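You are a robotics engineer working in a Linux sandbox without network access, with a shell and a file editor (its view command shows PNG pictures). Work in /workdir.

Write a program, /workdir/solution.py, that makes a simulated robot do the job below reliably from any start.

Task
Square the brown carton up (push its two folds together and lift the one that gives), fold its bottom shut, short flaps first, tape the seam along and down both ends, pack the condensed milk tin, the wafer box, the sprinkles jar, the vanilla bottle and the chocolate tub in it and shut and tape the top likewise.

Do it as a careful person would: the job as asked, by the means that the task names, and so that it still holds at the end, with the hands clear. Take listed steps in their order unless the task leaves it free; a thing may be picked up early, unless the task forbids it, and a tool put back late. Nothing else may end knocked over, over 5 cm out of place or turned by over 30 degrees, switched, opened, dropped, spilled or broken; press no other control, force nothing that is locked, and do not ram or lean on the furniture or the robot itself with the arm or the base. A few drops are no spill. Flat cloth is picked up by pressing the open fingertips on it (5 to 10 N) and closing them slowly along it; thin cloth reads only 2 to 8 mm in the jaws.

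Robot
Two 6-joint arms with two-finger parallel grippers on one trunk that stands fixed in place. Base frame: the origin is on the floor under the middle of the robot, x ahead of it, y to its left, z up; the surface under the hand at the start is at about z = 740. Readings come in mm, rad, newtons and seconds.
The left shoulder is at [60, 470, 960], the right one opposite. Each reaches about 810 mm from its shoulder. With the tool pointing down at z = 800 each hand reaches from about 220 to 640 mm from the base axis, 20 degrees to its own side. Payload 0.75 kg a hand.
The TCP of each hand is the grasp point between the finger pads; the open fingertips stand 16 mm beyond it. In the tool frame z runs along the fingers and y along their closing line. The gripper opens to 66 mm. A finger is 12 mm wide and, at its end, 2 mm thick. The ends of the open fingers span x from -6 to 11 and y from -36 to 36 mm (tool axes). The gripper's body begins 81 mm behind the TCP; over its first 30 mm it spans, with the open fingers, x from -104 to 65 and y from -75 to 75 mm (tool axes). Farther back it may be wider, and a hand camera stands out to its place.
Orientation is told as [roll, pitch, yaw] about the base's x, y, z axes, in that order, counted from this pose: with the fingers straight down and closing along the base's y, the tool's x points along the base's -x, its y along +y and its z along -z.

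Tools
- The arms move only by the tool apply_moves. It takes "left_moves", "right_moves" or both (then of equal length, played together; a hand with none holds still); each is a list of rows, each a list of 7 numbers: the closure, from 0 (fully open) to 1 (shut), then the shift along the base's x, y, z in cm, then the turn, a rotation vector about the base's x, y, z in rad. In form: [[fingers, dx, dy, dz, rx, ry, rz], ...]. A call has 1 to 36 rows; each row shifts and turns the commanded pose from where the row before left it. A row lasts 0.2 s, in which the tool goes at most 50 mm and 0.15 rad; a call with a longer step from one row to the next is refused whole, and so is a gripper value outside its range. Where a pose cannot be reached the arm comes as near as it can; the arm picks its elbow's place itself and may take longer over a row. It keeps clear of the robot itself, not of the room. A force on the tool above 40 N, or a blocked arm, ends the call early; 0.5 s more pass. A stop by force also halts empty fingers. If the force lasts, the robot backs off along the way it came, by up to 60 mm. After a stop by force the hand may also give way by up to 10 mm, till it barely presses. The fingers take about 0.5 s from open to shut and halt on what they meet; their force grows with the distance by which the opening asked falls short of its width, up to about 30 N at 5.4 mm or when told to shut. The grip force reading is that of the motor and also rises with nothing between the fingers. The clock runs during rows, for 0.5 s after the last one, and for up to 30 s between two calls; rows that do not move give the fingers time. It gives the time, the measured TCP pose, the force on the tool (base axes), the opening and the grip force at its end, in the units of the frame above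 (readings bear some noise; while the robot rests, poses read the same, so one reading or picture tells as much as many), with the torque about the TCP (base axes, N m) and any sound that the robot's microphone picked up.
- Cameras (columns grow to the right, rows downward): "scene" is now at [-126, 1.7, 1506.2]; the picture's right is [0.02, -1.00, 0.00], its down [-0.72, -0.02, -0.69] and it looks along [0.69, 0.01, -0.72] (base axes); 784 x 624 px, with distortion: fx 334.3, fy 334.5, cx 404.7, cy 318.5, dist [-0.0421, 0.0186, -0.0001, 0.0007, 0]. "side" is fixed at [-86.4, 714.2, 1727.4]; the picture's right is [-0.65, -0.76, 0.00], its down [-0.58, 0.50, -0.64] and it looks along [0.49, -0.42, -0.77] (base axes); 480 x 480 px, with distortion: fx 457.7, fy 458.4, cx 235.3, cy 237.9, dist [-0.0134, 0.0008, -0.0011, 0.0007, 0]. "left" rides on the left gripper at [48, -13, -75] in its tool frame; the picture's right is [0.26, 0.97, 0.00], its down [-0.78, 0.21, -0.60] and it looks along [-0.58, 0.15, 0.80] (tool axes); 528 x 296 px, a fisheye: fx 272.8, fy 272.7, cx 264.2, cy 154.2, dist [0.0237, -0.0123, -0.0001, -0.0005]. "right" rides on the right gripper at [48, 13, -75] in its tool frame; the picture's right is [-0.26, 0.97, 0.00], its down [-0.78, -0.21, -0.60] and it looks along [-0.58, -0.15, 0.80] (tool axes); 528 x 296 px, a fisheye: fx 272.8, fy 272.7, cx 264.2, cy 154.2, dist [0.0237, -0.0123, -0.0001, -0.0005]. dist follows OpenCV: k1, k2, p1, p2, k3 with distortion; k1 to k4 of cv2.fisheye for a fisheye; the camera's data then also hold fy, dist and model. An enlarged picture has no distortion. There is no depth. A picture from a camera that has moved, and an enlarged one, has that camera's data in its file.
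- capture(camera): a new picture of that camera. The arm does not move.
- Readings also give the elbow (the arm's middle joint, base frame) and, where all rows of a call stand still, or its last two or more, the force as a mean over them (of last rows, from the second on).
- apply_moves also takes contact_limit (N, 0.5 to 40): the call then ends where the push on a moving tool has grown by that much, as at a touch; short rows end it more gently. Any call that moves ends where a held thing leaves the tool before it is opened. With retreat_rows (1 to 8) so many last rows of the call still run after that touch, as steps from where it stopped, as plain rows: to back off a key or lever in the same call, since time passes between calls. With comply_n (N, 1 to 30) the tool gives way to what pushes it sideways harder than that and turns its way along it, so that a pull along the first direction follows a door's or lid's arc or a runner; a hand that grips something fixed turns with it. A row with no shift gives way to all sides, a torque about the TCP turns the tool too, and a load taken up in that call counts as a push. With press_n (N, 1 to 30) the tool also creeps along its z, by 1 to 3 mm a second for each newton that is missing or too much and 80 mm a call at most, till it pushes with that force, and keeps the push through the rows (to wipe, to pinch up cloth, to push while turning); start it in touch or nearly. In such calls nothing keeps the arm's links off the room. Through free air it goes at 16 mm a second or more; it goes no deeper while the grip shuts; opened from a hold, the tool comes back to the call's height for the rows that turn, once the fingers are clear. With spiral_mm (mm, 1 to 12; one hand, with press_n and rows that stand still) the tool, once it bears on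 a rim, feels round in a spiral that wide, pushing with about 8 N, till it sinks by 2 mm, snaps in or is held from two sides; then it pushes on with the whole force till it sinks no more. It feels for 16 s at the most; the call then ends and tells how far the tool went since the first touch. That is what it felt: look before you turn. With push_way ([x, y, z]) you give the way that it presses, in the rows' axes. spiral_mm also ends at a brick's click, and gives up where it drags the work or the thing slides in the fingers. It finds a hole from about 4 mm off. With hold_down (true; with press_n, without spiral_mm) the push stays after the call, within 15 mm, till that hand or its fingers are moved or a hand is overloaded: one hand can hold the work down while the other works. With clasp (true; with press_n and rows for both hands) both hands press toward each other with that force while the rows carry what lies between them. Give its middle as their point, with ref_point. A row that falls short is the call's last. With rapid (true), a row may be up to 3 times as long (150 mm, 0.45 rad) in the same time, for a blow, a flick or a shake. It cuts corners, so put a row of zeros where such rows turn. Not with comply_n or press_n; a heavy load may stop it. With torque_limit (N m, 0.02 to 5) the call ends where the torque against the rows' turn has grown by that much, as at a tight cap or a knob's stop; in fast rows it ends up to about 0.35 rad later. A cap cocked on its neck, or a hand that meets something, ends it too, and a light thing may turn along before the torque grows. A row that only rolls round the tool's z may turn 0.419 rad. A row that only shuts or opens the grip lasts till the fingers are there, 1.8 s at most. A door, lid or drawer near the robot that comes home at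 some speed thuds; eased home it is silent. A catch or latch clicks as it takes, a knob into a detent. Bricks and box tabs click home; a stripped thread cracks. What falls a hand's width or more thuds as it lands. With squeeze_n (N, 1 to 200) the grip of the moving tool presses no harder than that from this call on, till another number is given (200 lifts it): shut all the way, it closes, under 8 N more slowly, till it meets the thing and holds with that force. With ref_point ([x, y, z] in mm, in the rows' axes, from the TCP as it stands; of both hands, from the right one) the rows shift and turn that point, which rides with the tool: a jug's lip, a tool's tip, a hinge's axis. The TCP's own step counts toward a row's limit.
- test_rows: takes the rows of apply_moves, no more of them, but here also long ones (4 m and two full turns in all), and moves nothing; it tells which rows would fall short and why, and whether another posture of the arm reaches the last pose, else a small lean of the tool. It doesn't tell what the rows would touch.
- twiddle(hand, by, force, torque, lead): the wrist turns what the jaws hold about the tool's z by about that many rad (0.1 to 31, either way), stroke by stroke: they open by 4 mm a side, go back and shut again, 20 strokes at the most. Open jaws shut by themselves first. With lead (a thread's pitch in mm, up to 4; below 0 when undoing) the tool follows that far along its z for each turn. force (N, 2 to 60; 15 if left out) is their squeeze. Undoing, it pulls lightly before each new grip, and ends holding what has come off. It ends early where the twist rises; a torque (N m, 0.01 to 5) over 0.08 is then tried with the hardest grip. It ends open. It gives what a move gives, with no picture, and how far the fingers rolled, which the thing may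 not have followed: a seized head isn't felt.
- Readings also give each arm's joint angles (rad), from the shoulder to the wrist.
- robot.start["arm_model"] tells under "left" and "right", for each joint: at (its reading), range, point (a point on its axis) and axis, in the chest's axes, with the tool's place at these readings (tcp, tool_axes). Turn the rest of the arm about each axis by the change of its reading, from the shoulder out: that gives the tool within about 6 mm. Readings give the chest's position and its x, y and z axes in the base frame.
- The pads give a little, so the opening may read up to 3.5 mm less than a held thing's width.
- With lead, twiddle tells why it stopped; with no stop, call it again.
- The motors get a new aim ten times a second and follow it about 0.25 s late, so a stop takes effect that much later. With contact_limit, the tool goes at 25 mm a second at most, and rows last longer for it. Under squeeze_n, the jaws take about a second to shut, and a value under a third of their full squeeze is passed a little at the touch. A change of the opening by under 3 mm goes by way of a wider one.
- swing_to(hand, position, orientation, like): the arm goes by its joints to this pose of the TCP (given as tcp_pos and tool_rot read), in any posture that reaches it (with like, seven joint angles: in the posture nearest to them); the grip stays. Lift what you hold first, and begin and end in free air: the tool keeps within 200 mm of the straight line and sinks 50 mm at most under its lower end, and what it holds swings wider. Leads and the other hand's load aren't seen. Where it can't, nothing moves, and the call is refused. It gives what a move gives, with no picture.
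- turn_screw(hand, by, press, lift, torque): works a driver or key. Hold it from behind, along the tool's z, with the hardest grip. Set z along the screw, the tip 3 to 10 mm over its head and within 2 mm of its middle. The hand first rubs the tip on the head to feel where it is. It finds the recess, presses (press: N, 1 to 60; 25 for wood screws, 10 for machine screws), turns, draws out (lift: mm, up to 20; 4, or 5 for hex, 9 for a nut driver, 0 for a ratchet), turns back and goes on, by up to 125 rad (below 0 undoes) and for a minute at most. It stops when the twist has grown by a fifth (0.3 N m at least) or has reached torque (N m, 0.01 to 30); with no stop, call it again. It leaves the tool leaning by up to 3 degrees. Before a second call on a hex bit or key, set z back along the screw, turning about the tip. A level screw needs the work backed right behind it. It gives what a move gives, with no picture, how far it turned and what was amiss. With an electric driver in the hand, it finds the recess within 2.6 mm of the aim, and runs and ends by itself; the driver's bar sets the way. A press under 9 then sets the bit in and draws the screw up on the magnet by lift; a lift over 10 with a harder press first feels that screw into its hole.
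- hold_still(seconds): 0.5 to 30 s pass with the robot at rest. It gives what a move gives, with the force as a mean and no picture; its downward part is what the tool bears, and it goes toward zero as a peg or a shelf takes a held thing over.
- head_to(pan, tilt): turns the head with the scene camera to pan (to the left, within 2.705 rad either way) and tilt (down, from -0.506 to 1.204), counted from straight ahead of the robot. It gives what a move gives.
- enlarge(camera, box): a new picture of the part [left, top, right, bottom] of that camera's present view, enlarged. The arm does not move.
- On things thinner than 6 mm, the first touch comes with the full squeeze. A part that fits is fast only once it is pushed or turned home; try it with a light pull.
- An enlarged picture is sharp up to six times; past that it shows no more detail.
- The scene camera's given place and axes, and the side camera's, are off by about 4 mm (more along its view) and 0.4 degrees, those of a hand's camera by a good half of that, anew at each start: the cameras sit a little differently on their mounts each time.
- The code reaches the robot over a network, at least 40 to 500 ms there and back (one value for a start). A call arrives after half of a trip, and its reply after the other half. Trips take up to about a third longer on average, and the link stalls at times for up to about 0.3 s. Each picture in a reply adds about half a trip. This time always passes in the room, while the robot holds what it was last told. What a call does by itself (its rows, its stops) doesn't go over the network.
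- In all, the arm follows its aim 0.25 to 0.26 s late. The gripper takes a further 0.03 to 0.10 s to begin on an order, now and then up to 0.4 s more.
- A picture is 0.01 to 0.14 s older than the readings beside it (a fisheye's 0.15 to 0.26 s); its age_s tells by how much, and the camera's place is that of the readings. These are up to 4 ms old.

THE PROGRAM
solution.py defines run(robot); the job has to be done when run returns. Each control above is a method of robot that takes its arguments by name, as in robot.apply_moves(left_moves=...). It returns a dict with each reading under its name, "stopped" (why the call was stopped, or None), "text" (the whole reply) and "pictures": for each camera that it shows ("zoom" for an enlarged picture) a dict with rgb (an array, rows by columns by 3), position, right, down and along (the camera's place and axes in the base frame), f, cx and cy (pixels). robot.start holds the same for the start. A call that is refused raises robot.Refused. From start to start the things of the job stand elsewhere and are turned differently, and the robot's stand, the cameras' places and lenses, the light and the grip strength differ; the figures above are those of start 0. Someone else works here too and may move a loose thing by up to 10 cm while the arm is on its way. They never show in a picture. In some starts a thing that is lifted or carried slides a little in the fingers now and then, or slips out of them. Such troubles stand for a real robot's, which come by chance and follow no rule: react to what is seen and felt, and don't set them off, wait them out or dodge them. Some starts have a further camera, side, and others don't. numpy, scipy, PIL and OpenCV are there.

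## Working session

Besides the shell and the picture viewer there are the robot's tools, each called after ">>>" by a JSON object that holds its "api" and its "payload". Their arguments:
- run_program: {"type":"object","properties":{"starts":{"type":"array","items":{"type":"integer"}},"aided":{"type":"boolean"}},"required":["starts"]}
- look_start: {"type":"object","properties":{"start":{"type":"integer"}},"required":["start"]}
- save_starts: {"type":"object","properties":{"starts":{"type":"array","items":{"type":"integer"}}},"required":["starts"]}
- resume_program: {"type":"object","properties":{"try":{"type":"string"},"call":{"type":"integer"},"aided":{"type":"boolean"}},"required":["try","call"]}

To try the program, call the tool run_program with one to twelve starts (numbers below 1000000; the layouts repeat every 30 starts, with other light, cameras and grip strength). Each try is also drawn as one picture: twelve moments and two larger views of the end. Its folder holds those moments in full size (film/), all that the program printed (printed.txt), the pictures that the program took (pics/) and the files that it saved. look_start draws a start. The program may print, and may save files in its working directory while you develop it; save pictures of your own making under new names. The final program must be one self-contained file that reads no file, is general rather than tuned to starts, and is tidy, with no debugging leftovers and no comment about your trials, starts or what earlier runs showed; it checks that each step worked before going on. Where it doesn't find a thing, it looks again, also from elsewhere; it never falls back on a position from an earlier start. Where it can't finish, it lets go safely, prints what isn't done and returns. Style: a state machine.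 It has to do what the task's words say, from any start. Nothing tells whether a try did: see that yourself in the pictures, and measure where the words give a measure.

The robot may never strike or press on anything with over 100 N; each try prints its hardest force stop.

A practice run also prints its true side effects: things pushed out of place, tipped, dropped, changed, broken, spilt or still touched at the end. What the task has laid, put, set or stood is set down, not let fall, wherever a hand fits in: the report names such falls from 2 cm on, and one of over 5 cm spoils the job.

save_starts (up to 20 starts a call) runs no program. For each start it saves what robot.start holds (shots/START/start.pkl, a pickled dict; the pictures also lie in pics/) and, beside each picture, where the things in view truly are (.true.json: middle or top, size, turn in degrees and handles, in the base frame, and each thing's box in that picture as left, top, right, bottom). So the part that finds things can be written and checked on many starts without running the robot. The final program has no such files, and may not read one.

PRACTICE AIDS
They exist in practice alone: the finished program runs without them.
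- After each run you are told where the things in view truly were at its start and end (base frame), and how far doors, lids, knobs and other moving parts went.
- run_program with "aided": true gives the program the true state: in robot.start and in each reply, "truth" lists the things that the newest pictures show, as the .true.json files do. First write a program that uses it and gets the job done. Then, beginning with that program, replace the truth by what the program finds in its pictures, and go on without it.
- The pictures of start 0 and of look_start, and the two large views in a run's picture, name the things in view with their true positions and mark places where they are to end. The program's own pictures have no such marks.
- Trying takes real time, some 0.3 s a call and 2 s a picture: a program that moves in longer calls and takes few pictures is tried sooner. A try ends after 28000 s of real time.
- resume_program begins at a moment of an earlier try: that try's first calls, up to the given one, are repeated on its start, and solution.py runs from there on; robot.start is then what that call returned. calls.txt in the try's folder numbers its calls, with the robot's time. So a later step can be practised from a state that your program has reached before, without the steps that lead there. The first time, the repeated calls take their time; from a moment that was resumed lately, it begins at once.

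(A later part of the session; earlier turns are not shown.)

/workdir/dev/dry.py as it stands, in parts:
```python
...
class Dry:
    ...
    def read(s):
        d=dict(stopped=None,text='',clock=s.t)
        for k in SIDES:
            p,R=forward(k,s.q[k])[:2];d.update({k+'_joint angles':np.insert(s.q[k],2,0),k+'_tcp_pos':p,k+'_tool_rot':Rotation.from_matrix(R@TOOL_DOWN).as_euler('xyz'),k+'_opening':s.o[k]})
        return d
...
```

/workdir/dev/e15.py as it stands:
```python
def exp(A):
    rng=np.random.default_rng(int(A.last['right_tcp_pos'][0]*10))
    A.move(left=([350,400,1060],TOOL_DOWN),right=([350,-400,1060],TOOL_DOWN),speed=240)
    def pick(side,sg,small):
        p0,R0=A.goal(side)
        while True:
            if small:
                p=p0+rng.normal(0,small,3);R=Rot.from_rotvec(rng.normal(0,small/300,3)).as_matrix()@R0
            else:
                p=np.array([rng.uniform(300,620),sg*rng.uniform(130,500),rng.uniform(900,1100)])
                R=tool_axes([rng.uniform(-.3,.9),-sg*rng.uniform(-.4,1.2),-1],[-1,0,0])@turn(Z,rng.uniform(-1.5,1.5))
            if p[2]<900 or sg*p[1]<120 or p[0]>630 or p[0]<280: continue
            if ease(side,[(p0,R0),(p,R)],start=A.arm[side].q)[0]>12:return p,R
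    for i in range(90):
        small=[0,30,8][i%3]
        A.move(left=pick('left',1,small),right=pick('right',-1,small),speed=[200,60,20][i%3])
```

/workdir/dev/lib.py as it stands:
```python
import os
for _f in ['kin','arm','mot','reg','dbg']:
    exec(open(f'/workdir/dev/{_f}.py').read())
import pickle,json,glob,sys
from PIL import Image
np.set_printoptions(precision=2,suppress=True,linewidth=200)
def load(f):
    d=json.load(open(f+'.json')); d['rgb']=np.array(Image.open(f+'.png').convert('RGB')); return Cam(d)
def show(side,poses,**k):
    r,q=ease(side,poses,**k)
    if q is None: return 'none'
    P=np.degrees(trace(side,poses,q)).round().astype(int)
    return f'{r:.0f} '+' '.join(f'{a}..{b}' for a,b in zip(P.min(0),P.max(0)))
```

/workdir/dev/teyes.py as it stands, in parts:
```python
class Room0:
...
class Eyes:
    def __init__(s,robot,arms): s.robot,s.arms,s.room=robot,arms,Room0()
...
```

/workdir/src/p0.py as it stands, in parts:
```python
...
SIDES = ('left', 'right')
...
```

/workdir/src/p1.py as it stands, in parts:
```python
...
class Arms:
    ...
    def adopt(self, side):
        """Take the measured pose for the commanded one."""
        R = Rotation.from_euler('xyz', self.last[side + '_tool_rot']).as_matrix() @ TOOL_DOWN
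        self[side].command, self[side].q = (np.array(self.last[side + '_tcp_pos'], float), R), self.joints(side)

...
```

```bash
cd /workdir && cat src/p5.py
```

```text
# ---------------------------------------------------------------- the job

FURNITURE = [Solid([550, 0, TABLE - 40], [340, 1000, 40])]
REST = {'left': np.array([280.0, 430.0, 1080.0]), 'right': np.array([280.0, -520.0, 1080.0])}
FLOOR = TABLE + 2 * BOARD
SPREAD = (-66,) * 4


class Job:
    """The state machine. Each state is a method that does one step, checks it and returns the next state."""

    def __init__(self, robot):
        self.arms = Arms(robot)
        self.eyes = Eyes(robot, self.arms)
        self.carton = self.gun = self.flat_place = self.place = None
        self.goods, self.packed = {}, {}
        self.upright = False
        self.fold_height = 10.0

    # ---- helpers

    def station(self, upright, corner=90.0, flaps=(0, 0, 0, 0)):
        """The carton where both hands can work on it."""
        return Carton.standing(*self.place, -46, upright, corner, flaps)

    def around(self, *but):
        """All that an arm may run into, but for some things."""
        things = [thing for thing in (self.carton, self.gun, self.eyes.room) if thing and thing not in but]
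        goods = [good.solid() for name, good in {**self.goods, **self.packed}.items() if name not in but]
        return FURNITURE + goods + [solid for thing in things for solid in thing.solids()]

    def begin(self, side, stroke, grip=None, but=()):
        """Take a hand to the first pose of a stroke, in the posture that suits all of it."""
        path = ease(side, stroke)[1]
        if path is None:
            raise Trouble(f'the {side} arm cannot follow its stroke')
        self.arms.travel(side, path[0], self.around(*but), grip)

    def rest(self, *sides):
        for side in sides or SIDES:
            if norm(self.arms.pose(side)[0] - REST[side]) > 30:
                self.begin(side, [(REST[side], TOOL_DOWN)])

    def begin_both(self, strokes, grip):
        """Take both hands to their strokes; the one whose place is free goes first."""
        paths = {side: ease(side, strokes[side])[1] for side in SIDES}
        if any(path is None for path in paths.values()):
            raise Trouble('an arm cannot follow its stroke')
        room = {side: body(side, paths[side][0]).clearance([self.arms.body(OTHER[side])]) for side in SIDES}
        first = max(SIDES, key=room.get)
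        if room[first] < 20:
            self.rest(OTHER[first])
        for side in (first, OTHER[first]):
            self.arms.travel(side, paths[side][0], self.around(), grip)

    def look(self, flaps=None, corner=None):
        """Find the carton again, its flaps and corner being about as expected."""
        old = self.carton
        self.carton = self.eyes.carton(Carton(old.centre, old.axes, old.corner if corner is None else corner,
                                              old.flaps if flaps is None else flaps, old.far_flaps))
        return self.carton

    # ---- finding things and making room

    def survey(self):
        for side in SIDES:
            self.arms.swing(side, self.arms.joints(side))
        self.rest()
        self.carton, self.gun, self.goods = self.eyes.survey()
        roll = self.gun.at(Gun.ROLL)[1]
        self.flat_place = Carton.lying(438, max(roll + 255, -180), -92)
        self.place = 405, max(roll + 225, -170)
        return self.slide

    def slide(self):
        """Drag the flat carton to where both folds are in reach."""
        arms, flat, target = self.arms, self.carton, self.flat_place
        if (np.abs(flat.centre - target.centre) < [12, 9, 99]).all() and abs(flat.yaw - target.yaw) < 4:
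            return self.square
        strokes = sliding_strokes(flat, target, self.gun.solids())[1]
        self.begin_both(strokes, 1)
        arms.move(**{side: strokes[side][1] for side in SIDES})
        arms.move(**{side: strokes[side][2] for side in SIDES}, speed=40)
        for side in SIDES:
            arms[side].press(12)
        arms.move(**{side: strokes[side][2:-1] for side in SIDES}, speed=50)
        for side in SIDES:
            arms[side].press(0)
        arms.move(**{side: strokes[side][-1] for side in SIDES})
        self.carton = self.eyes.carton(target)
        return self.slide

    # ---- setting the carton up

    def square(self):
        """Push the two folds together and lift the one that gives."""
        arms, flat = self.arms, self.carton

        def tip(side):
            p, R = arms.pose(side)
            return p + R @ TIP_EDGE

        phases = squaring_strokes(flat, self.fold_height)
        self.begin_both({side: sum((phases[name][side] for name in ('down', 'push', 'lift', 'open')), []) for side in SIDES}, 1)
        arms.move(**phases['down'], speed=60)
        print('   z', tip('left')[2] - TABLE, tip('right')[2] - TABLE)  #D
        phases = squaring_strokes(flat, 2 * self.fold_height + TABLE - tip('right')[2])
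        arms.move(**phases['push'], speed=20)
        print('   D', norm(tip('right') - tip('left')))  #D
        if norm(tip('right') - tip('left')) < 333:
            self.fold_height -= 2.2
            arms.shift(left=70 * Z - 20 * flat.a, right=60 * Z + 10 * flat.a)
            self.look()
            return self.slide
        arms.move(**phases['lift'], speed=60)
        print('   D', norm(tip('right') - tip('left')))  #D
        if norm(tip('right') - tip('left')) > 337:
            self.fold_height += 1.8
            arms.move(**phases['lower'], speed=80)
            self.look()
            return self.slide
        for name, speed in (('open', 70), ('ease', 100), ('off', 150)):
            arms.move(**phases[name], speed=speed)
        self.carton = self.eyes.carton(Carton.lying(*(flat.centre + 8 * flat.a)[:2], flat.yaw, 38))
        if self.carton.corner < 25:
            raise Trouble('the carton did not open')
        return self.stand

    def stand(self):
        """Take the opened carton by its upper bottom flap and stand it bottom up."""
        arms, tube = self.arms, self.carton
        way = -tube.c * cos(42) - Z * sin(42)
        R, edge = tool_axes(way, tube.a) @ turn(Y, -12), tube.flap(BACK, 0, FLAP, along=-42)
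        stroke = [placed(point, R) for point in (edge - 5 * way + 60 * Z, edge, edge + 40 * way)]
        target = self.station(False)
        down = [placed(target.flap(BACK, 0, 33, along=-42) + height * Z, turn(target.a, tilt) @ leaning(-target.a, 12))
                for height, tilt in ((35, 12), (15, 6), (0, 3))]
        p, half = stroke[-1][0], blend(stroke[-1], down[0], 0.4)
        carry = [(p + [20, 0, 150], R), (half[0] * LEVEL + 1010 * Z, half[1]), down[0]]
        self.begin('left', [placed(target.at(-270, 60, 120), leaning(target.a, 55))], 0)
        self.begin('right', stroke + carry, 0)
        arms.move(right=stroke[1:], speed=80)
        arms.move(right=[(p + (60 * Z - 10 * tube.c) * t, R, t) for t in np.linspace(0.1, 1, 8)], rest=2)
        arms.move(right=carry, rest=2)
        arms.move(right=down[1:], speed=40)
        self.carton = self.eyes.carton(target.sheared(tube.corner))
        return self.fold_first_flap

    def fold_first_flap(self):
        """While the right hand holds the carton, fold its near short flap, which squares it and keeps it so."""
        held = self.carton
        shapes = [held.sheared(corner) for corner in np.linspace(held.corner, 90, 7)]
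        self.carton = box = shapes[-1]
        keys = [(shapes[0], 0, 100, 35, -10), (shapes[0], 0, 55, 25, -10)] + [(shape, 0, 55, 4, -10) for shape in shapes]
        keys += [(box, angle, 58 - angle / 9, 5, np.interp(angle, [20, 65], [-10, -33])) for angle in (10, 20, 30, 45, 60, 75, 90, 108)]
        stroke = [finger(shape.flap(NEAR, *key), leaning(box.a, 55), -box.b) for shape, *key in keys]
        self.arms.move(left=stroke[:2])
        self.arms.move(left=stroke[2:], speed=50)
        self.arms.move(right=(None, None, 0.5), rest=2)
        self.arms.move(right=(self.arms.goal('right')[0] + 70 * Z + 25 * box.a - 10 * box.b, leaning(-box.a, 15)))
        if self.look((100, 0, 0, 0)).corner < 84:
            raise Trouble('the carton is not square')
        return self.fold_second_flap

    def far_flap_stroke(self):
        box = self.carton
        R = leaning(box.b, 8)
        keys = [(0, 110, 27), (0, 60, 17)] + [(angle, 60, 2) for angle in range(0, 61, 15)] + [(75, 63, 2), (90, 66, 2)]
        return [finger(box.flap(FAR, *key, -20), R, box.a) for key in keys] + [placed(box.at(0, -20, -14), R)]

    def fold_second_flap(self):
        """Fold the far short flap, and end with a finger of the right hand on each short flap."""
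        stroke = self.far_flap_stroke()
        self.arms.move(right=stroke[:2])
        self.arms.move(right=stroke[2:], speed=45)
        return self.fold_long_flaps

    def fold_long_flaps(self):
        """Fold the back flap over the short ones, hold it there and fold the front flap."""
        arms, box = self.arms, self.carton
        R = leaning(box.a, 55)
        arms.move(left=[tip_on_flap(box, NEAR, R, *key) for key in ((90, 50, 22), (0, 100, 32))])
        box = self.look((100, 100, *box.flaps[2:]))
        z = lean(turn(Z, -25) @ box.a, 52)
        R = tool_axes(z, np.cross(box.b - 0.27 * Z, z))
        keys = [(0, 110, 45), (0, 56, 35), (0, 56, 15)] + [(angle, 56, 5) for angle in range(0, 91, 15)] + [(90, 60, 5)]
        back = [finger(box.flap(BACK, *key, -60), R, -box.b) for key in keys + [(90, 60, 20), (60, 56, 35), (30, 56, 85)]]
        arms.move(left=back[:3])
        arms.move(left=back[3:-4], speed=40)
        arms['left'].press(12)
        arms.move(left=back[-4], rest=2)
        arms.shift(right=110 * Z - 20 * box.b + 30 * box.a)
        box = self.look((88, 88, 90, box.flaps[FRONT]))
        R = leaning(turn(Z, 20) @ box.b, 33)
        keys = [(0, 110, 52), (0, 55, 30)] + [(angle, 55, 5) for angle in (0, 15, 30, 45, 60, 75, 90, 98)] + [(60, 55, 32), (40, 55, 82)]
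        front = [tip_on_flap(box, FRONT, R, *key, -45) for key in keys]
        arms.move(right=front[:2])
        arms.move(right=front[2:-2], speed=50)
        arms['left'].press(0)
        arms.move(left=back[-3:], right=front[-3:], speed=100)
        self.look((60, 60, 50, 50))
        return self.take_gun

    # ---- taping

    def gun_stroke(self):
        """The way down onto the gun's handle, and the posture above it."""
        p = self.gun.at(Gun.HANDLE)
        strokes = [[(p + height * Z, self.gun.axes @ turn(X, cant) @ Gun.hold(43)) for height in (70, 6, 0)] for cant in (7, -7, 10, -10)]
        choices = [(stroke, trace('right', stroke, q)) for stroke in strokes for q in postures('right', *stroke[0]) if q[4] < 0 and q[5] < 0]
        choices = [(stroke, path) for stroke, path in choices if path is not None]
        if not choices:
            raise Trouble('the tape gun is out of reach')
        stroke, path = max(choices, key=lambda choice: min(margin(choice[1]).min(), 0.08))
        return stroke, path[0]

    def bear_gun(self, weight):
        R = Gun.hold(52)
        self.arms['right'].loads = [((Gun.WEIGHT_AT - Gun.HANDLE) @ R, -weight * Z)] if weight else []
        self.arms['right'].held = [np.column_stack([(Gun.BALLS[:, :3] - Gun.HANDLE) @ R, Gun.BALLS[:, 3]])] if weight else []

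    def take_gun(self):
        arms = self.arms
        self.gun = self.eyes.gun(self.gun)
        stroke, q = self.gun_stroke()
        arms.travel('right', q, self.around(), 0.2)
        arms.move(right=stroke[-1], speed=50)
        arms.move(right=(None, None, 1), rest=3)
        if not 17 < arms.opening('right') < 27:
            raise Trouble('the hand missed the tape gun')
        self.bear_gun(3.7)
        arms.move(right=stroke[0], speed=40)
        return self.tape

    def tape(self):
        """Roll the tape up the far end, along the seam and down the near end, and cut it there."""
        arms, box = self.arms, self.carton

        def roll(*keys, **options):
            arms.move(right=[taping_pose(self.carton, *key) for key in keys], **options)

        R = leaning(box.a, 45)
        self.begin('left', [placed(box.at(-60, 0, height), R) for height in (80, 5)], 0)
        arms['left'].press(20)
        arms.move(left=placed(box.at(-60, 0, 5), R), speed=40)
        box = self.look((90,) * 4)
        self.begin('right', [taping_pose(box, *key) for key in ((150, 30, 0), (130, -62, -30), (0, 7, 0), (-103, -62, 58))], but=[self.gun])
        self.bear_gun(7)
        roll((130, -62, -30), (122, -62, -30), speed=80)
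        arms.heard = ''
        roll((96, -62, -30), speed=30, rest=1)
        roll((96, -14, -30), speed=30)
        roll((103, -2, -30), (108, 10, -28), (105, 16, -25), (96, 13, -20), (85, 7, -15), speed=25)
        roll((12, 7, -3), speed=40)
        arms['left'].press(0)
        arms.shift(left=10 * Z, speed=30)
        arms.shift(left=30 * Z - 30 * box.a)
        R = leaning(turn(Z, -50) @ box.a, 55)
        arms.move(left=[(*placed(box.at(-70, 80, 40), R), 1), placed(box.at(-10, 55, 30), R)])
        arms.move(left=placed(box.at(-10, 55, 5), R), speed=30)
        arms['left'].press(24)
        arms.move(left=(None, None))
        roll((-98, 7, 5), speed=40)
        roll((-108, 12, 30), (-120, 8, 50), (-120, -4, 58), speed=30, spin=20)
        roll((-103, -6, 58), (-103, -62, 58), speed=30)
        roll((-106, -62, 32), spin=17)
        roll((-150, -60, 32), (-150, 60, 20), speed=80)
        arms['left'].press(0)
        arms.move(left=[placed(box.at(-10, 55, 30), R), placed(box.at(-120, 200, 120), R)])
        self.bear_gun(3.7)
        return self.put_gun_back

    def put_gun_back(self):
        arms = self.arms
        stroke, q = self.gun_stroke()
        arms.travel('right', q, self.around(self.gun))
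        arms.move(right=stroke[1], speed=40)
        self.bear_gun(0)
        arms.move(right=stroke[2])
        arms.move(right=(None, None, 0.2), rest=2)
        arms.move(right=stroke[0])
        self.look()
        return self.finish if self.upright else self.flip

    # ---- packing

    def flip(self):
        """Clasp the carton between both hands and turn its open top up."""
        target = self.station(True)
        phases = flipping_strokes(self.carton, target)
        self.begin_both({side: sum((phase[side] for phase in phases.values()), []) for side in SIDES}, 0)
        for name, speed, spin in (('down', 150, 35), ('clasp', 30, 35), ('lift', 60, 23), ('roll', 60, 35), ('lower', 50, 23),
                                  ('loose', 40, 35), ('off', 150, 35)):
            self.arms.move(**phases[name], speed=speed, spin=spin)
        self.carton, self.upright = self.eyes.carton(target), True
        return self.spread

    def flap_axes(self, k, swivel, tilt, roll):
        return leaning(turn(Z, swivel) @ -self.carton.wall(k)[1], tilt, roll)

    def spread(self):
        """Bend the top flaps outward, two opposite ones at a time, so that a hand fits into the carton."""
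        if max(self.carton.flaps[2:]) > -45:
            along, hands = -60, [(BACK, 40, 38, 180), (FRONT, 0, 18, 90)]
        elif max(self.carton.flaps[:2]) > -45:
            along, hands = 0, [(NEAR, 0, 35, 0), (FAR, 0, 18, 90)]
        else:
            return self.pack
        strokes = {side: spreading_stroke(self.carton, hand[0], self.flap_axes(*hand), along) for side, hand in zip(SIDES, hands)}
        self.begin_both(strokes, 1)
        self.arms.move(**strokes, speed=70)
        self.look([SPREAD[k] if k in (hands[0][0], hands[1][0]) else angle for k, angle in enumerate(self.carton.flaps)])
        return self.spread

    def takings(self, side, good, solids, tilts, skews=((0, 0),), need=6):
        """The grips with which a hand can take a good, each with the room it leaves."""
        opening = min(good.kind.width + 22, 66)
        for grip in grips(good, tilts, skews):
            stroke = taking_stroke(good, grip)
            if postures(side, *stroke[1]):
                room = ease(side, stroke, solids, opening)[0]
                if room > need:
                    yield min(room, 20), grip

    def into_carton(self, good, grip):
        """The room left at best, and the place, when the right hand sets a gripped good into the carton."""
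        box, choices = self.carton, []
        solids = box.solids()[:8] + [other.solid() for other in self.packed.values()]
        turns = range(0, 360, 15) if good.kind.radius else (90, 270)
        for angle, da, db in itertools.product(turns, (0, -3, 3), (0, -3, 3)):
            a, b = good.kind.slot[0] + da, good.kind.slot[1] + db
            place = Good.standing(good.name, *box.at(a, b, 0)[:2], box.yaw + angle, FLOOR - 2 * (abs(a) < 20))
            room = min(hand_room('right', grip_pose(place, grip), solids, good.kind.width + 8), gap(place, solids), 10)
            choices.append((room - 0.4 * np.hypot(da, db), place))
        for room, place in sorted(choices, key=lambda choice: -choice[0]):
            if ease('right', setting_stroke(place, grip, 150))[0] > 10:
                return room, place
        return -np.inf, None

    def packing_grip(self, good):
        """The best grip with which the right hand can both take a good and set it into the carton."""
        for tilt in (0, 5, 10, 15):
            found = sorted(self.takings('right', good, self.around(good.name), [tilt]), key=lambda choice: -choice[0])
            for _, grip in found[:2]:
                if self.into_carton(good, grip)[0] > 2:
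                    return grip
        return None

    def relay(self, good):
        """A hand, a grip and a place on the table from which the right hand can pack the good."""
        solids = self.around(good.name)
        spots = [np.array([x, y, 0.0]) for x in range(270, 471, 20) for y in range(0, 161, 20)]
        places = []
        for spot in sorted(spots, key=lambda spot: norm((spot - SHOULDER['right']) * LEVEL)):
            place = Good.standing(good.name, *spot[:2], bearing(spot - SHOULDER['right']))
            if len(places) < 4 and gap(place, solids[1:]) > 20 and self.packing_grip(place):
                places.append(place)
        return self.moving(good, places, solids)

    def moving(self, good, places, solids):
        """A hand, a grip and the first of some places to which it can move a good."""
        for tilt, side in itertools.product(range(0, 71, 10), SIDES):
            found = sorted(self.takings(side, good, solids, [tilt]), key=lambda choice: -choice[0])
            for place, (_, grip) in itertools.product(places, found[:3]):
                turns = range(0, 360, 20) if good.kind.radius else (0, 180)
                turned = [Good(good.name, place.centre, turn(Z, angle) @ place.axes) for angle in turns]
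                rooms = [min(ease(side, setting_stroke(one, grip), solids, good.kind.width + 12)[0], 20)
                         - abs(wrap(one.yaw - good.yaw)) / 90 for one in turned]
                if max(rooms) > 6:
                    return side, grip, turned[int(np.argmax(rooms))]
        return None

    def take(self, side, good, grip):
        arms, width = self.arms, good.kind.width
        stroke = taking_stroke(good, grip)
        self.begin(side, stroke, max(1 - (width + 22) / 66, 0))
        arms.move(**{side: stroke[1]}, speed=70)
        arms.move(**{side: (None, None, 1)}, rest=2)
        if abs(arms.opening(side) - width + 1.5) > 5:
            raise Trouble(f'the hand missed the {good.name}')
        arms[side].held = [held_balls(good, grip)]
        arms.move(**{side: stroke[2]}, speed=60)
        del self.goods[good.name]

    def set_down(self, side, place, grip, height):
        arms = self.arms
        stroke = setting_stroke(place, grip, height)
        self.begin(side, stroke)
        arms.move(**{side: stroke[1]}, speed=110)
        arms.move(**{side: stroke[2]}, speed=30)
        arms.move(**{side: (None, None, max(1 - (place.kind.width + 8) / 66, 0))}, rest=2)
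        arms[side].held = []
        arms.move(**{side: (stroke[2][0] + max(height - 30, 50) * Z, None)}, speed=110)

    def pack(self):
        """Set the next good into the carton, after bringing it into the right hand's reach if need be."""
        if not self.goods:
            return self.raise_flaps
        self.rest('left')
        self.look()
        for name in [name for name in GOODS if name in self.goods]:
            good = self.goods[name] = self.eyes.good(self.goods[name])
            grip = self.packing_grip(good)
            if grip:
                self.take('right', good, grip)
                place = self.into_carton(good, grip)[1]
                self.set_down('right', place, grip, 150)
                self.packed[name] = place
                return self.pack
            plan = self.relay(good)
            if plan:
                side, grip, place = plan
                self.take(side, good, grip)
                self.set_down(side, place, grip, 20)
                self.goods[name] = place
                return self.pack
        raise Trouble('no hand can get at the goods')

    def raise_flaps(self):
        """Bring the spread flaps upright again, two opposite ones at a time."""
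        if min(self.carton.flaps[2:]) < -15:
            along, hands = -60, [(BACK, 40, 40, 180), (FRONT, -10, 35, 0)]
        elif min(self.carton.flaps[:2]) < -15:
            along, hands = 0, [(NEAR, 0, 40, 0), (FAR, -20, 35, -90)]
        else:
            return self.fold_short_flaps
        strokes = {side: raising_stroke(self.carton, hand[0], self.flap_axes(*hand), along, 20) for side, hand in zip(SIDES, hands)}
        self.begin_both(strokes, 1)
        self.arms.move(**strokes, speed=80)
        self.look([0 if k in (hands[0][0], hands[1][0]) else angle for k, angle in enumerate(self.carton.flaps)])
        return self.raise_flaps

    def fold_short_flaps(self):
        """Fold both short flaps at once, and end with a finger of the right hand on each."""
        box = self.carton
        keys = [(0, 100, 40), (0, 50, 25)] + [(angle, 50, 5) for angle in range(0, 91, 15)] + [(108, 45, 5)]
        strokes = {'left': [tip_on_flap(box, NEAR, leaning(box.a, 55), *key) for key in keys], 'right': self.far_flap_stroke()}
        self.begin_both(strokes, 0)
        self.arms.move(**{side: stroke[1] for side, stroke in strokes.items()})
        self.arms.move(**{side: stroke[2:] for side, stroke in strokes.items()}, speed=45)
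        return self.fold_long_flaps

    def finish(self):
        self.rest()
```

```bash
cd /workdir && cat dev/mk dev/wrap.py dev/teyes.py dev/steps.py dev/dry.py dev/L.py dev/ed.py dev/last dev/tr.py
```

```text
#!/usr/bin/env python3
# mk "python settings" [run markindex]
import sys,glob,base64,zlib,os
s=''.join(open(f).read() for f in sorted(glob.glob('/workdir/src/p*.py')))+open('/workdir/dev/wrap.py').read()
for a in sys.argv[1].split('@'): s+='\n'+(open('/workdir/dev/'+a).read() if a.endswith('.py') else a)+'\n'
if len(sys.argv)>2:
    r=glob.glob(f'/workdir/runs/{int(sys.argv[2]):03d}_*')[0];f=glob.glob(f'{r}/m{int(sys.argv[3]):02d}_*.pkl')[0];t=float(f[:-4].split('_')[-1])
    s+=f'\nRESUME={base64.b64encode(zlib.compress(open(f,"rb").read()))!r}\n'
    L=[l.split() for l in open(r+'/calls.txt')]
    print(os.path.basename(r),os.path.basename(f),min(L,key=lambda l:abs(float(l[1])-t))[:3])
open('/workdir/solution.py','w').write(s)


# ======== dev wrapper
import json,pickle,time,base64,traceback,io,os
from PIL import Image
np.set_printoptions(precision=1,suppress=True,linewidth=200)
TR={};NS=[0];RESUME=None;STOP=();SNAP=();START=None;VERB=();CUR=['']
def truth(r):
    T={t['name'].replace('brown carton ',''):t for t in r.get('truth') or []};TR.update(T);return T
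def true_carton(T,e):
    up=e.far_flaps>45;W=['left','right','front','back'] if up else ['left','right','back','front'];end=['top','bottom'] if up else ['bottom','top']
    names=[w+' wall' if w!='front' else 'brown carton' for w in W]+[f'{w} {x} flap' for x in end for w in W]
    fl=[T[n]['now'] if n in T else a for n,a in zip(names[4:8],e.flaps)]
    th=T['left wall']['now'] if 'left wall' in T else 180-T['back wall']['now'] if 'back wall' in T else T['right wall']['now'] if 'right wall' in T else None
    th=e.corner if th is None else 180-th if up else th
    mk=lambda x:Carton(e.centre+x[:3],rotation(x[3:]/100)@e.axes,th,fl,e.far_flaps)
    f=least_squares(lambda x:np.concatenate([s.centre-T[n]['centre'] for s,n in zip(mk(x).solids(),names) if n in T]+[x*.01]),np.zeros(6),loss='soft_l1')
    c=mk(f.x);c.tilt=np.degrees(norm(f.x[3:5]/100));return c
def true_good(T,n):
    t=T[n];g=Good(n,t['centre'],turn(Z,t.get('yaw',0)));g.tilt=t['tilt'];return g
def true_gun(T):
    g=T['green tape gun'];return Gun(*(np.array(g['centre'])-turn(Z,g['yaw'])@[-141.5,50.5,0])[:2],g['yaw'])
def cs(c): return f"C{c.centre.round().astype(int)} y{c.yaw:.1f} th{c.corner:.0f} f{c.flaps.round().astype(int)}"+(f" t{c.tilt:.0f}" if getattr(c,'tilt',0)>2 else '')
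def snap(J,tag,at=None,size=230,cams=('scene',)):
    at=J.carton.at(0,0,0) if at is None else np.array(at,float)
    for cam in cams:
        if cam in SIDES: r=J.arms.robot.capture(camera=cam);im=r['pictures'][cam]
        else:
            p=J.arms.robot.start.get('pictures',{}).get(cam) or CAM0.get(cam) or CAM0.setdefault(cam,J.arms.robot.capture(camera=cam)['pictures'][cam])
            d=at-p['position'];z=d@p['along'];u=np.array([d@p['right'],d@p['down']])/z*p['f']+[p['cx'],p['cy']];h=size*p['f']/z;H,W=p['rgb'].shape[:2]
            im=J.arms.robot.enlarge(camera=cam,box=[int(max(0,u[0]-h)),int(max(0,u[1]-h*.8)),int(min(W,u[0]+h)),int(min(H,u[1]+h*.8))])['pictures']['zoom']
        Image.fromarray(im['rgb']).save(f'a{NS[0]:02d}_{tag}.jpg',quality=90);NS[0]+=1
CAM0={}
class _P(pickle.Pickler):
    def persistent_id(s,o):
        if o is s.robot: return 'robot'
        if isinstance(o,type) and globals().get(o.__name__) is o and o.__module__==Job.__module__: return o.__name__
class _U(pickle.Unpickler):
    def persistent_load(s,n): return s.robot if n=='robot' else globals()[n]
def dump(o,robot,f):
    with open(f,'wb') as h: p=_P(h,2);p.robot=robot;p.dump(o)
def undump(b,robot):
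    u=_U(io.BytesIO(b));u.robot=robot;return u.load()
_play=Arms.play
def _lp(A,frames,*a,**k):
    try: _play(A,frames,*a,**k)
    finally:
        T=truth(A.last)
        if CUR[0] in VERB:
            J=CUR[1];s=cs(true_carton(T,J.carton)) if T else ''
            print('   ',*[f"{x[0]}:e{(A.pose(x)[0]-A.goal(x)[0]).round().astype(int)} o{A.opening(x):.0f}" for x in frames[0]],s,*[l[l.index('heard')+6:][:30] for l in A.last['text'].split('\n') if 'heard' in l])
Arms.play=_lp
def run(robot):
    if RESUME:
        import zlib
        J,name=undump(zlib.decompress(base64.b64decode(RESUME)),robot);J.arms.last=robot.start;state=getattr(J,START or name)
    else: J=Job(robot);state=J.survey
    CUR[1:]=[J];truth(robot.start);n=0;seen={}
    try:
        while state:
            name=CUR[0]=state.__name__;last=J.arms.last;t=last['clock'];seen[name]=seen.get(name,0)+1
            J.arms.last=None;dump((J,name),robot,f'm{n:02d}_{name}_{t:.1f}.pkl');J.arms.last=last
            if (name in STOP and n) or seen[name]>(14 if name=='pack' else 4): break
            t0=time.process_time();state=state();T=truth(J.arms.last)
            print(n,name,f"t{J.arms.last['clock']:.0f} cpu{time.process_time()-t0:.0f}",cs(true_carton(T,J.carton)) if T else '');n+=1
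            if name in SNAP: snap(J,name)
    except Exception:
        print(CUR[0],traceback.format_exc()[-330:]);snap(J,'fail')
    print(' '*2500)
class Room0:
    def solids(s): return [Solid([800,0,850],[80,900,110]),Solid([450,520,790],[150,220,60]),Solid([450,-700,780],[190,190,40])]
class Eyes:
    def __init__(s,robot,arms): s.robot,s.arms,s.room=robot,arms,Room0()
    def survey(s):
        T=truth(s.robot.capture(camera='scene'))
        return s.carton(Carton.lying(480,-120,-94)),Gun(591.6,-431.9,7),{n:true_good(TR,n) for n in GOODS}
    def carton(s,e):
        c=true_carton(truth(s.arms.last),e);R=turn(Z,c.yaw-e.yaw)@e.axes
        z=Carton.lying(0,0,0,c.corner).centre[2] if abs(e.c[2])<.5 else e.centre[2]
        return Carton([*c.centre[:2],z],R,c.corner,c.flaps,e.far_flaps)
    def gun(s,g): return g
    def good(s,g): return true_good(TR,g.name)
_move=Arms.move
STEP=();SNAPAT=()
def _sm(A,left=None,right=None,**k):
    w=left if isinstance(left,list) else right if isinstance(right,list) else None
    if CUR[0] not in STEP or w is None: return _move(A,left,right,**k)
    g=lambda x,i:x[min(i,len(x)-1)] if isinstance(x,list) else x
    for i in range(len(w)):
        _move(A,g(left,i),g(right,i),**k);SN[0]+=1
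        if SN[0] in SNAPAT: snap(CUR[1],f's{SN[0]}',size=170,cams=('side',))
SN=[0];Arms.move=_sm
exec(open('/workdir/dev/L.py').read());exec(open('/workdir/dev/tr.py').read());exec(open('/workdir/dev/teyes.py').read())
GIVE*=0;DRAG*=0;DRAG_BY_LOAD*=0
class Dry:
    class Refused(Exception):pass
    def __init__(s):
        s.q={k:postures(k,REST[k]+50,TOOL_DOWN)[0] for k in SIDES};s.o={k:66 for k in SIDES};s.t=0;s.start=s.read()
    def read(s):
        d=dict(stopped=None,text='',clock=s.t)
        for k in SIDES:
            p,R=forward(k,s.q[k])[:2];d.update({k+'_joint angles':np.insert(s.q[k],2,0),k+'_tcp_pos':p,k+'_tool_rot':Rotation.from_matrix(R@TOOL_DOWN).as_euler('xyz'),k+'_opening':s.o[k]})
        return d
    def swing_to(s,hand,position,orientation,like): s.q[hand]=np.delete(like,2);return s.read()
M={};W={}
def play(A,frames,rest=0,**o):
    r=A.robot;r.t+=.2*(len(frames)+rest)+.8
    for f in frames:
        for k,(q,g) in f.items():
            M['jump']=min(M.get('jump',0),-np.degrees(np.abs(q-r.q[k]).max()));r.q[k]=A[k].q=q;A[k].grip=g;r.o[k]=66*(1-g)
            if g==1:
                p=forward(k,q)[0]
                for x in J.goods.values():
                    if norm(x.centre-p)<40: A[k].w=x.kind.width
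                if J.gun and norm(J.gun.at(Gun.HANDLE)-p)<9: A[k].w=22
                r.o[k]=getattr(A[k],'w',0)
            else: A[k].w=0
        b={k:body(k,r.q[k],r.o[k],A[k].held) for k in SIDES}
        v=dict(hands=b['left'].clearance([b['right']]),trunk=min(x.clearance(TRUNK) for x in b.values()),lim=min(np.degrees(margin(q)) for q in r.q.values()))
        if J.goods and NAME!='pack': v['goods']=min(x.clearance([g.solid() for g in J.goods.values()]) for x in b.values())
        if sys._getframe(1).f_code.co_name=='move': v['sing']=min(np.degrees(abs(r.q[k][4])) for k in f)
        for k in v:
            if v[k]<M.get(k,999): M[k]=v[k];W[k]=f"{sys._getframe(2).f_lineno}:{[id(x) for x in frames].index(id(f))}/{len(frames)}"
    A.last=r.read()
    if NAME=='square' and 'push' in open('/workdir/src/p5.py').readlines()[sys._getframe(2).f_lineno-1]: A.last['right_joint angles'][0]-=.06
Arms.play=play
def dry(start,yaw=0):
    global J,NAME
    t=T(start)
    Eyes.survey=lambda s:(Carton.lying(487,-119,-94),Gun(591.6,-431.9,7),{n:Good(n,t[n]['centre'],turn(Z,t[n].get('yaw',0))) for n in GOODS})
    Eyes.carton=lambda s,e:e;Eyes.good=lambda s,g:g
    J=Job(Dry());state=J.survey
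    while state:
        NAME=state.__name__;M.clear();t0=time.time();state=state();print(NAME,f't{J.arms.robot.t:.0f} cpu{time.time()-t0:.1f}',*[f'{k}{v:.0f}@{W.get(k)}' for k,v in M.items() if v<(12 if k!='jump' else -20)])
if __name__=='__main__': dry(0)
import os,sys,glob,json,pickle,time
for _f in sorted(glob.glob('/workdir/src/p*.py')): exec(compile(open(_f).read(),_f,'exec'))
from PIL import Image
np.set_printoptions(precision=1,suppress=True,linewidth=200)
def deg(q): return np.degrees(q).round().astype(int)
def show(side,poses,**k):
    r,P=ease(side,poses,**k)
    if P is None: return 'none'
    P=deg(P);return f'{r:.0f} '+' '.join(f'{a}..{b}' for a,b in zip(P.min(0),P.max(0)))
import glob
def sub(a,b,n=1):
    hit=[f for f in glob.glob('/workdir/src/p*.py') if a in open(f).read()]
    assert len(hit)==1,(hit,a);s=open(hit[0]).read();assert n==0 or s.count(a)==n,(s.count(a),a);open(hit[0],'w').write(s.replace(a,b))
def between(a,b,new):
    hit=[f for f in glob.glob('/workdir/src/p*.py') if a in open(f).read()]
    assert len(hit)==1,(hit,a);s=open(hit[0]).read();assert s.count(a)==1,a;i=s.index(a);j=s.index(b,i+1) if b else len(s);open(hit[0],'w').write(s[:i]+new+s[j:])
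#!/bin/bash
# print + montage of last run
python3 -c "from PIL import Image;Image.new(\"RGB\",(8,8)).save(\"/workdir/v/a.jpg\")"; d=$(ls -d /workdir/runs/* | tail -1); echo $d; grep -v '^ *$' $d/printed.txt | cut -c1-260 | sed 's/\[ */[/g; s/  */ /g'
ls $d/a*.jpg >/dev/null 2>&1 && /workdir/dev/m.py ${1:-4} ${2:-390} $d/a*.jpg; date
import json,glob,numpy as np
def T(s):
    d={}
    for f in glob.glob(f'/workdir/shots/{s}/**/*.true.json',recursive=True):
        for t in json.load(open(f))['things']: d[t['name']]=t
    return d
```

```bash
cd /workdir && cat dev/kin.py dev/reg.py dev/c2.py && ls runs/005*/ | head -20 && cat dev/e4.py | head -60
```

```text
import numpy as np
import cv2
from scipy.spatial.transform import Rotation as Rot

TOOL_DOWN = np.diag([-1.0, 1.0, -1.0])


def unit(v):
    v = np.asarray(v, float)
    return v / np.linalg.norm(v)


def turn(axis, angle):
    return cv2.Rodrigues(unit(axis) * angle)[0]


def rpy_to_axes(rpy):
    return Rot.from_euler('xyz', rpy).as_matrix() @ TOOL_DOWN


def axes_to_rpy(R):
    return Rot.from_matrix(R @ TOOL_DOWN).as_euler('xyz')


def tool_axes(z, x):
    z = unit(z)
    x = unit(np.asarray(x, float) - z * np.dot(x, z))
    return np.column_stack([x, np.cross(z, x), z])


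class Cam:
    def __init__(self, pic):
        self.rgb = pic.get('rgb')
        self.pos = np.array(pic['position'], float)
        u, _, vt = np.linalg.svd(np.column_stack([pic['right'], pic['down'], pic['along']]))
        self.R = u @ vt
        self.f = np.array([pic['f'], pic.get('fy', pic['f'])], float)
        self.c = np.array([pic['cx'], pic['cy']], float)
        self.dist = np.array(pic['dist'], float) if pic.get('dist') is not None else None
        self.fisheye = pic.get('model') == 'fisheye'

    def project(self, P):
        q = (np.asarray(P, float) - self.pos) @ self.R
        if self.fisheye:
            r = np.hypot(q[..., 0], q[..., 1]) + 1e-9
            t = np.arctan2(r, q[..., 2])
            k = self.dist
            td = t * (1 + k[0] * t**2 + k[1] * t**4 + k[2] * t**6 + k[3] * t**8)
            return q[..., :2] * (td / r)[..., None] * self.f + self.c
        x, y = q[..., 0] / q[..., 2], q[..., 1] / q[..., 2]
        if self.dist is not None:
            k1, k2, p1, p2, k3 = self.dist
            r2 = x * x + y * y
            s = 1 + k1 * r2 + k2 * r2**2 + k3 * r2**3
            x, y = x * s + 2 * p1 * x * y + p2 * (r2 + 2 * x * x), y * s + p1 * (r2 + 2 * y * y) + 2 * p2 * x * y
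        return np.stack([x, y], -1) * self.f + self.c

    def rays(self, uv):
        uv = np.asarray(uv, float)
        n = ((uv - self.c) / self.f).reshape(-1, 1, 2)
        if self.fisheye:
            n = cv2.fisheye.undistortPoints(n, np.eye(3), self.dist)
        elif self.dist is not None:
            n = cv2.undistortPoints(n, np.eye(3), self.dist)
        n = n.reshape(uv.shape)
        d = np.concatenate([n, np.ones(uv.shape[:-1] + (1,))], -1) @ self.R.T
        return d / np.linalg.norm(d, axis=-1, keepdims=True)

    def on_level(self, uv, z):
        d = self.rays(uv)
        return self.pos + d * ((z - self.pos[2]) / d[..., 2])[..., None]


from scipy.optimize import least_squares
import copy
TABLE = 740.0
MAP_X, MAP_Y = np.arange(200.0, 900.0), np.arange(-640.0, 460.0)


def moved(cam, step, about=None):
    """The camera after a small rigid motion (shift, rotation vector) about a point."""
    out = copy.copy(cam)
    about = cam.pos if about is None else about
    R = Rot.from_rotvec(step[3:]).as_matrix()
    out.pos, out.R = about + R @ (cam.pos - about) + step[:3], R @ cam.R
    return out


def sample(cam, P, image=None):
    image = cam.rgb if image is None else image
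    uv = cam.project(P).astype(np.float32)
    h, w = image.shape[:2]
    seen = (uv[..., 0] > 0) & (uv[..., 0] < w - 1) & (uv[..., 1] > 0) & (uv[..., 1] < h - 1) & ((P - cam.pos) @ cam.R[:, 2] > 10)
    uv[~seen] = 0
    return cv2.remap(image, uv[..., 0], uv[..., 1], cv2.INTER_LINEAR), seen


def grain(rgb):
    g = np.log(rgb.astype(np.float32)[..., 1:].mean(-1) + 8)
    d = cv2.GaussianBlur(g, (0, 0), 1.3) - cv2.GaussianBlur(g, (0, 0), 6)
    return d / np.sqrt(cv2.GaussianBlur(d * d, (0, 0), 8) + 0.008**2)


def plan_view(cam, P):
    blur = 0.4 * cam.f[0] / max(np.linalg.norm(cam.on_level(np.array(cam.rgb.shape[1::-1]) / 2.0, TABLE) - cam.pos), 100)
    return sample(cam, P, cv2.GaussianBlur(cam.rgb, (0, 0), max(blur, 0.3)))


class TableMap:
    def __init__(self, cams, height=None):
        x, y = np.meshgrid(MAP_X, MAP_Y)
        self.P = np.stack([x, y, np.full_like(x, TABLE) if height is None else height(x, y)], -1)
        total, count = np.zeros(x.shape, np.float32), np.zeros(x.shape, np.float32)
        self.rgb = np.zeros(x.shape + (3,), np.uint8)
        for cam in cams:
            rgb, seen = plan_view(cam, self.P)
            self.rgb[seen] = rgb[seen]
            inner = cv2.erode(seen.astype(np.uint8), np.ones((31, 31), np.uint8))
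            total += grain(rgb) * inner
            count += inner
        self.grain, self.seen = total / np.maximum(count, 1), count > 0

    def matches(self, cam, reach, half):
        rgb, seen = plan_view(cam, self.P)
        d = self.P - cam.pos
        seen &= self.seen & (rgb.max(-1) > 55) & (np.hypot(d[..., 0], d[..., 1]) < -2.2 * d[..., 2])
        ok = cv2.erode(seen.astype(np.uint8), np.ones((2 * half + 9,) * 2, np.uint8))
        g, out = grain(rgb), []
        m = half + reach
        for i in range(m, g.shape[0] - m - 1, 16):
            for j in range(m, g.shape[1] - m - 1, 16):
                if ok[i, j]:
                    s = cv2.matchTemplate(self.grain[i - m:i + m + 1, j - m:j + m + 1], g[i - half:i + half + 1, j - half:j + half + 1], cv2.TM_CCOEFF_NORMED)
                    a, b = np.unravel_index(s.argmax(), s.shape)
                    if s[a, b] > 0.55 and 0 < a < 2 * reach and 0 < b < 2 * reach:
                        H = np.array([[s[a, b - 1] + s[a, b + 1] - 2 * s[a, b], 0], [0, s[a - 1, b] + s[a + 1, b] - 2 * s[a, b]]])
                        H[0, 1] = H[1, 0] = (s[a + 1, b + 1] + s[a - 1, b - 1] - s[a + 1, b - 1] - s[a - 1, b + 1]) / 4
                        if np.linalg.eigvalsh(H)[1] < -0.008:
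                            sub = -np.linalg.solve(H, [(s[a, b + 1] - s[a, b - 1]) / 2, (s[a + 1, b] - s[a - 1, b]) / 2])
                            out.append([self.P[i, j], self.P[i + a - reach, j + b - reach] + [*np.clip(sub, -1, 1), 0]])
        return np.array(out).reshape(-1, 2, 3)

    def locate(self, cam):
        for reach, half, tol in ((45, 22, 3.0), (8, 18, 1.2)):
            m = self.matches(cam, reach, half)
            if len(m) < 12:
                return None
            _, keep = cv2.findHomography(m[:, 0, :2], m[:, 1, :2], cv2.RANSAC, tol)
            m = m[keep.ravel() > 0]
            if len(m) < 12:
                return None
            uv = cam.project(m[:, 0])
            fit = least_squares(lambda s: np.r_[(moved(cam, s).on_level(uv, m[:, 1, 2]) - m[:, 1])[:, :2].ravel(), s[:3] / 20, s[3:] / 0.1], np.zeros(6), loss='soft_l1', f_scale=0.5, x_scale=[1, 1, 1, .005, .005, .005])
            cam = moved(cam, fit.x)
        cam.support, cam.rms, cam.pairs = len(m), np.sqrt(np.mean(fit.fun**2)), (uv, m[:, 1])
        return cam
from lib import *
if not os.path.exists('c2.pkl'):
    data=pickle.load(open(glob.glob('/workdir/runs/005*/cal.pkl')[0],'rb'))
    def height(x,y):
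        a=np.radians(-94.4);u=(x-493)*np.cos(a)+(y+44)*np.sin(a);v=-(x-493)*np.sin(a)+(y+44)*np.cos(a)
        return np.where((u>-100)&(u<250)&(abs(v)<130),np.minimum(752.5,747+(u+100)*.035),740.)
    sc=[Cam(d['pic']) for d in data if d['cam']=='scene']
    M=TableMap(sc,height)
    V=[]
    for d in data:
        if d['cam']=='scene':continue
        c0=Cam(d['pic']);c=M.locate(c0);c0.rgb=None;c.rgb=None
        V.append(dict(side=d['cam'],q=d['q'],qc=d['qc'],c0=c0,c=c))
    sc[0].rgb=None
    pickle.dump((V,sc[0]),open('c2.pkl','wb'))
V,S=pickle.load(open('c2.pkl','rb'))
def levers(side,q):
    # gravity torque-like terms per joint
    def pe(q):
        p,R,w,e=forward(side,q)
        return (0.9*(w+R[:,2]*90-R[:,0]*10)[2]+0.9*((w+e)/2)[2]+0.8*(e[2]*.7))*9.81e-3
    return -np.array([(pe(q+np.eye(6)[i]*1e-4)-pe(q))/1e-4 for i in range(6)])
for v in V:
    v['tau']=levers(v['side'],v['q'])
    v['fk']=forward(v['side'],v['q'])[:2]
def pred(v,x):
    k=6+12*(v['side']=='right')
    p0,R0=v['fk']
    dq=x[k:k+6]+x[30:36]*v['tau']+x[36:42]*np.tanh(v['tau']/.1)*[0,0,0,1,1,1]+x[42:48]*np.tanh((v['q']-v['qc'])/.003)*[1,0,0,1,1,1]
    p,R=forward(v['side'],v['q']+dq)[:2]
    c=copy.copy(v['c0'])
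    c.pos=p+R@(R0.T@(c.pos-p0)+x[k+6:k+9]);c.R=R@Rot.from_rotvec(x[k+9:k+12]).as_matrix()@R0.T@c.R
    return c
def run(sig):
    def res(y):
        x=y*sig;out=[y]
        S2=moved(S,x[:6])
        for v in V:
            uv,P=v['c'].pairs;uv=uv[::4];P=P[::4]
            P2=S2.on_level(S.project(P),P[:,2])
            out.append((pred(v,x).on_level(uv,P[:,2])-P2)[:,:2].ravel()/1.0)
        return np.concatenate(out)
    f=least_squares(res,np.zeros(48),loss='soft_l1',max_nfev=12)
    x=f.x*sig
    print('rms',np.sqrt(np.mean(f.fun[48:]**2)),'scene',x[:3],np.degrees(x[3:6]))
    for k in(6,18):print(np.degrees(x[k:k+6]),x[k+6:k+9],np.degrees(x[k+9:k+12]))
    print(np.degrees(x[30:]).reshape(3,6))
    return x
base=[4,4,4,.007,.007,.007]+([.04]*6+[2,2,2,.004,.004,.004])*2
run(np.array(base+[1e-9]*18))
run(np.array(base+[.01]*6+[1e-9]*12))
run(np.array(base+[.01]*18))
cal.pkl
calls.txt
film
film.png
pics
printed.txt
solution.py
def exp(A):
    O,U,V=frame(A)
    P=lambda u,v,z:O+u*U+v*V+z*Z
    d=unit(V+.6*U)
    RL=tool_axes(lean(d,38),np.cross(d,Z))
    RR=tool_axes(lean(-U,15),-V)
    A.swing('right',*tip(P(215,-20,130),RR))
    A.swing('left',*low(P(72,-142,150),RL)[:2])
    A.move(left=low(P(72,-142,25),RL),right=tip(P(215,-20,25),RR,1));st(A,'above')
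    A.move(left=low(P(72,-142,6),RL),right=tip(P(215,-20,6),RR),speed=30,rest=1);st(A,'press')
    snap(A,'press',P(70,-100,10),90,('scene','left'))
    for v,z in((-134,6),(-129,6),(-126,10),(-123,18),(-115,32),(-100,50),(-80,60)):
        A.move(left=low(P(72,v,z),RL),speed=20);st(A,f'v{v}')
        if v in(-129,-115,-80):snap(A,f'v{v}',P(70,-100,10),90,('scene','left'))
        if np.linalg.norm(A.force('left'))>25:break
    A.move(left=low(P(72,-130,20),RL),speed=50);st(A,f'back')
    A.last=A.robot.hold_still(seconds=3);st(A,'wait',[])
```

View /workdir/start0/pics/000_scene.png

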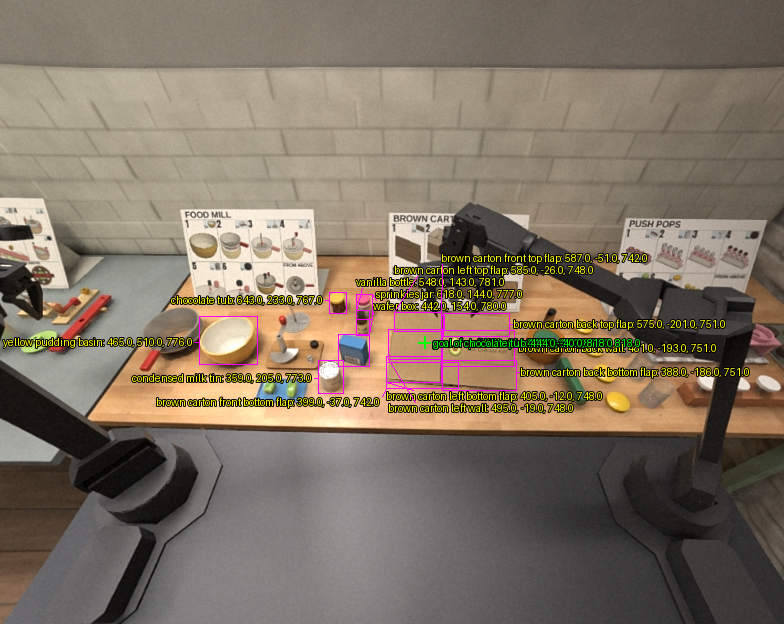

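```bash
cd /workdir && python3 - <<'E'
s=open('dev/teyes.py').read()
s=s.replace("def __init__(s,robot,arms): s.robot,s.arms,s.room=robot,arms,Room0()","""def __init__(s,robot,arms):
        s.robot,s.arms,s.room=robot,arms,Room0()
        if hasattr(robot,'capture'):
            for k,o in zip(SIDES,([1.05,-0.1,0.09,-2.21,-2.22,-0.23],[0.72,0.24,-0.35,-2.54,-1.2,0.09])): arms[k].offset=np.radians(o);arms.adopt(k)""")
open('dev/teyes.py','w').write(s)
E
grep -n "def exp" -A48 dev/e15.py | cut -c1-220 | head -90; dev/mk "teyes.py@steps.py@SNAP=('square','stand','fold_first_flap','fold_second_flap','fold_long_flaps')@STOP=('take_gun',)@VERB=('square','stand','fold_first_flap','fold_second_flap','fold_long_flaps')"
```

```text
1:def exp(A):
2-    rng=np.random.default_rng(int(A.last['right_tcp_pos'][0]*10))
3-    A.move(left=([350,400,1060],TOOL_DOWN),right=([350,-400,1060],TOOL_DOWN),speed=240)
4-    def pick(side,sg,small):
5-        p0,R0=A.goal(side)
6-        while True:
7-            if small:
8-                p=p0+rng.normal(0,small,3);R=Rot.from_rotvec(rng.normal(0,small/300,3)).as_matrix()@R0
9-            else:
10-                p=np.array([rng.uniform(300,620),sg*rng.uniform(130,500),rng.uniform(900,1100)])
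11-                R=tool_axes([rng.uniform(-.3,.9),-sg*rng.uniform(-.4,1.2),-1],[-1,0,0])@turn(Z,rng.uniform(-1.5,1.5))
12-            if p[2]<900 or sg*p[1]<120 or p[0]>630 or p[0]<280: continue
13-            if ease(side,[(p0,R0),(p,R)],start=A.arm[side].q)[0]>12:return p,R
14-    for i in range(90):
15-        small=[0,30,8][i%3]
16-        A.move(left=pick('left',1,small),right=pick('right',-1,small),speed=[200,60,20][i%3])
```

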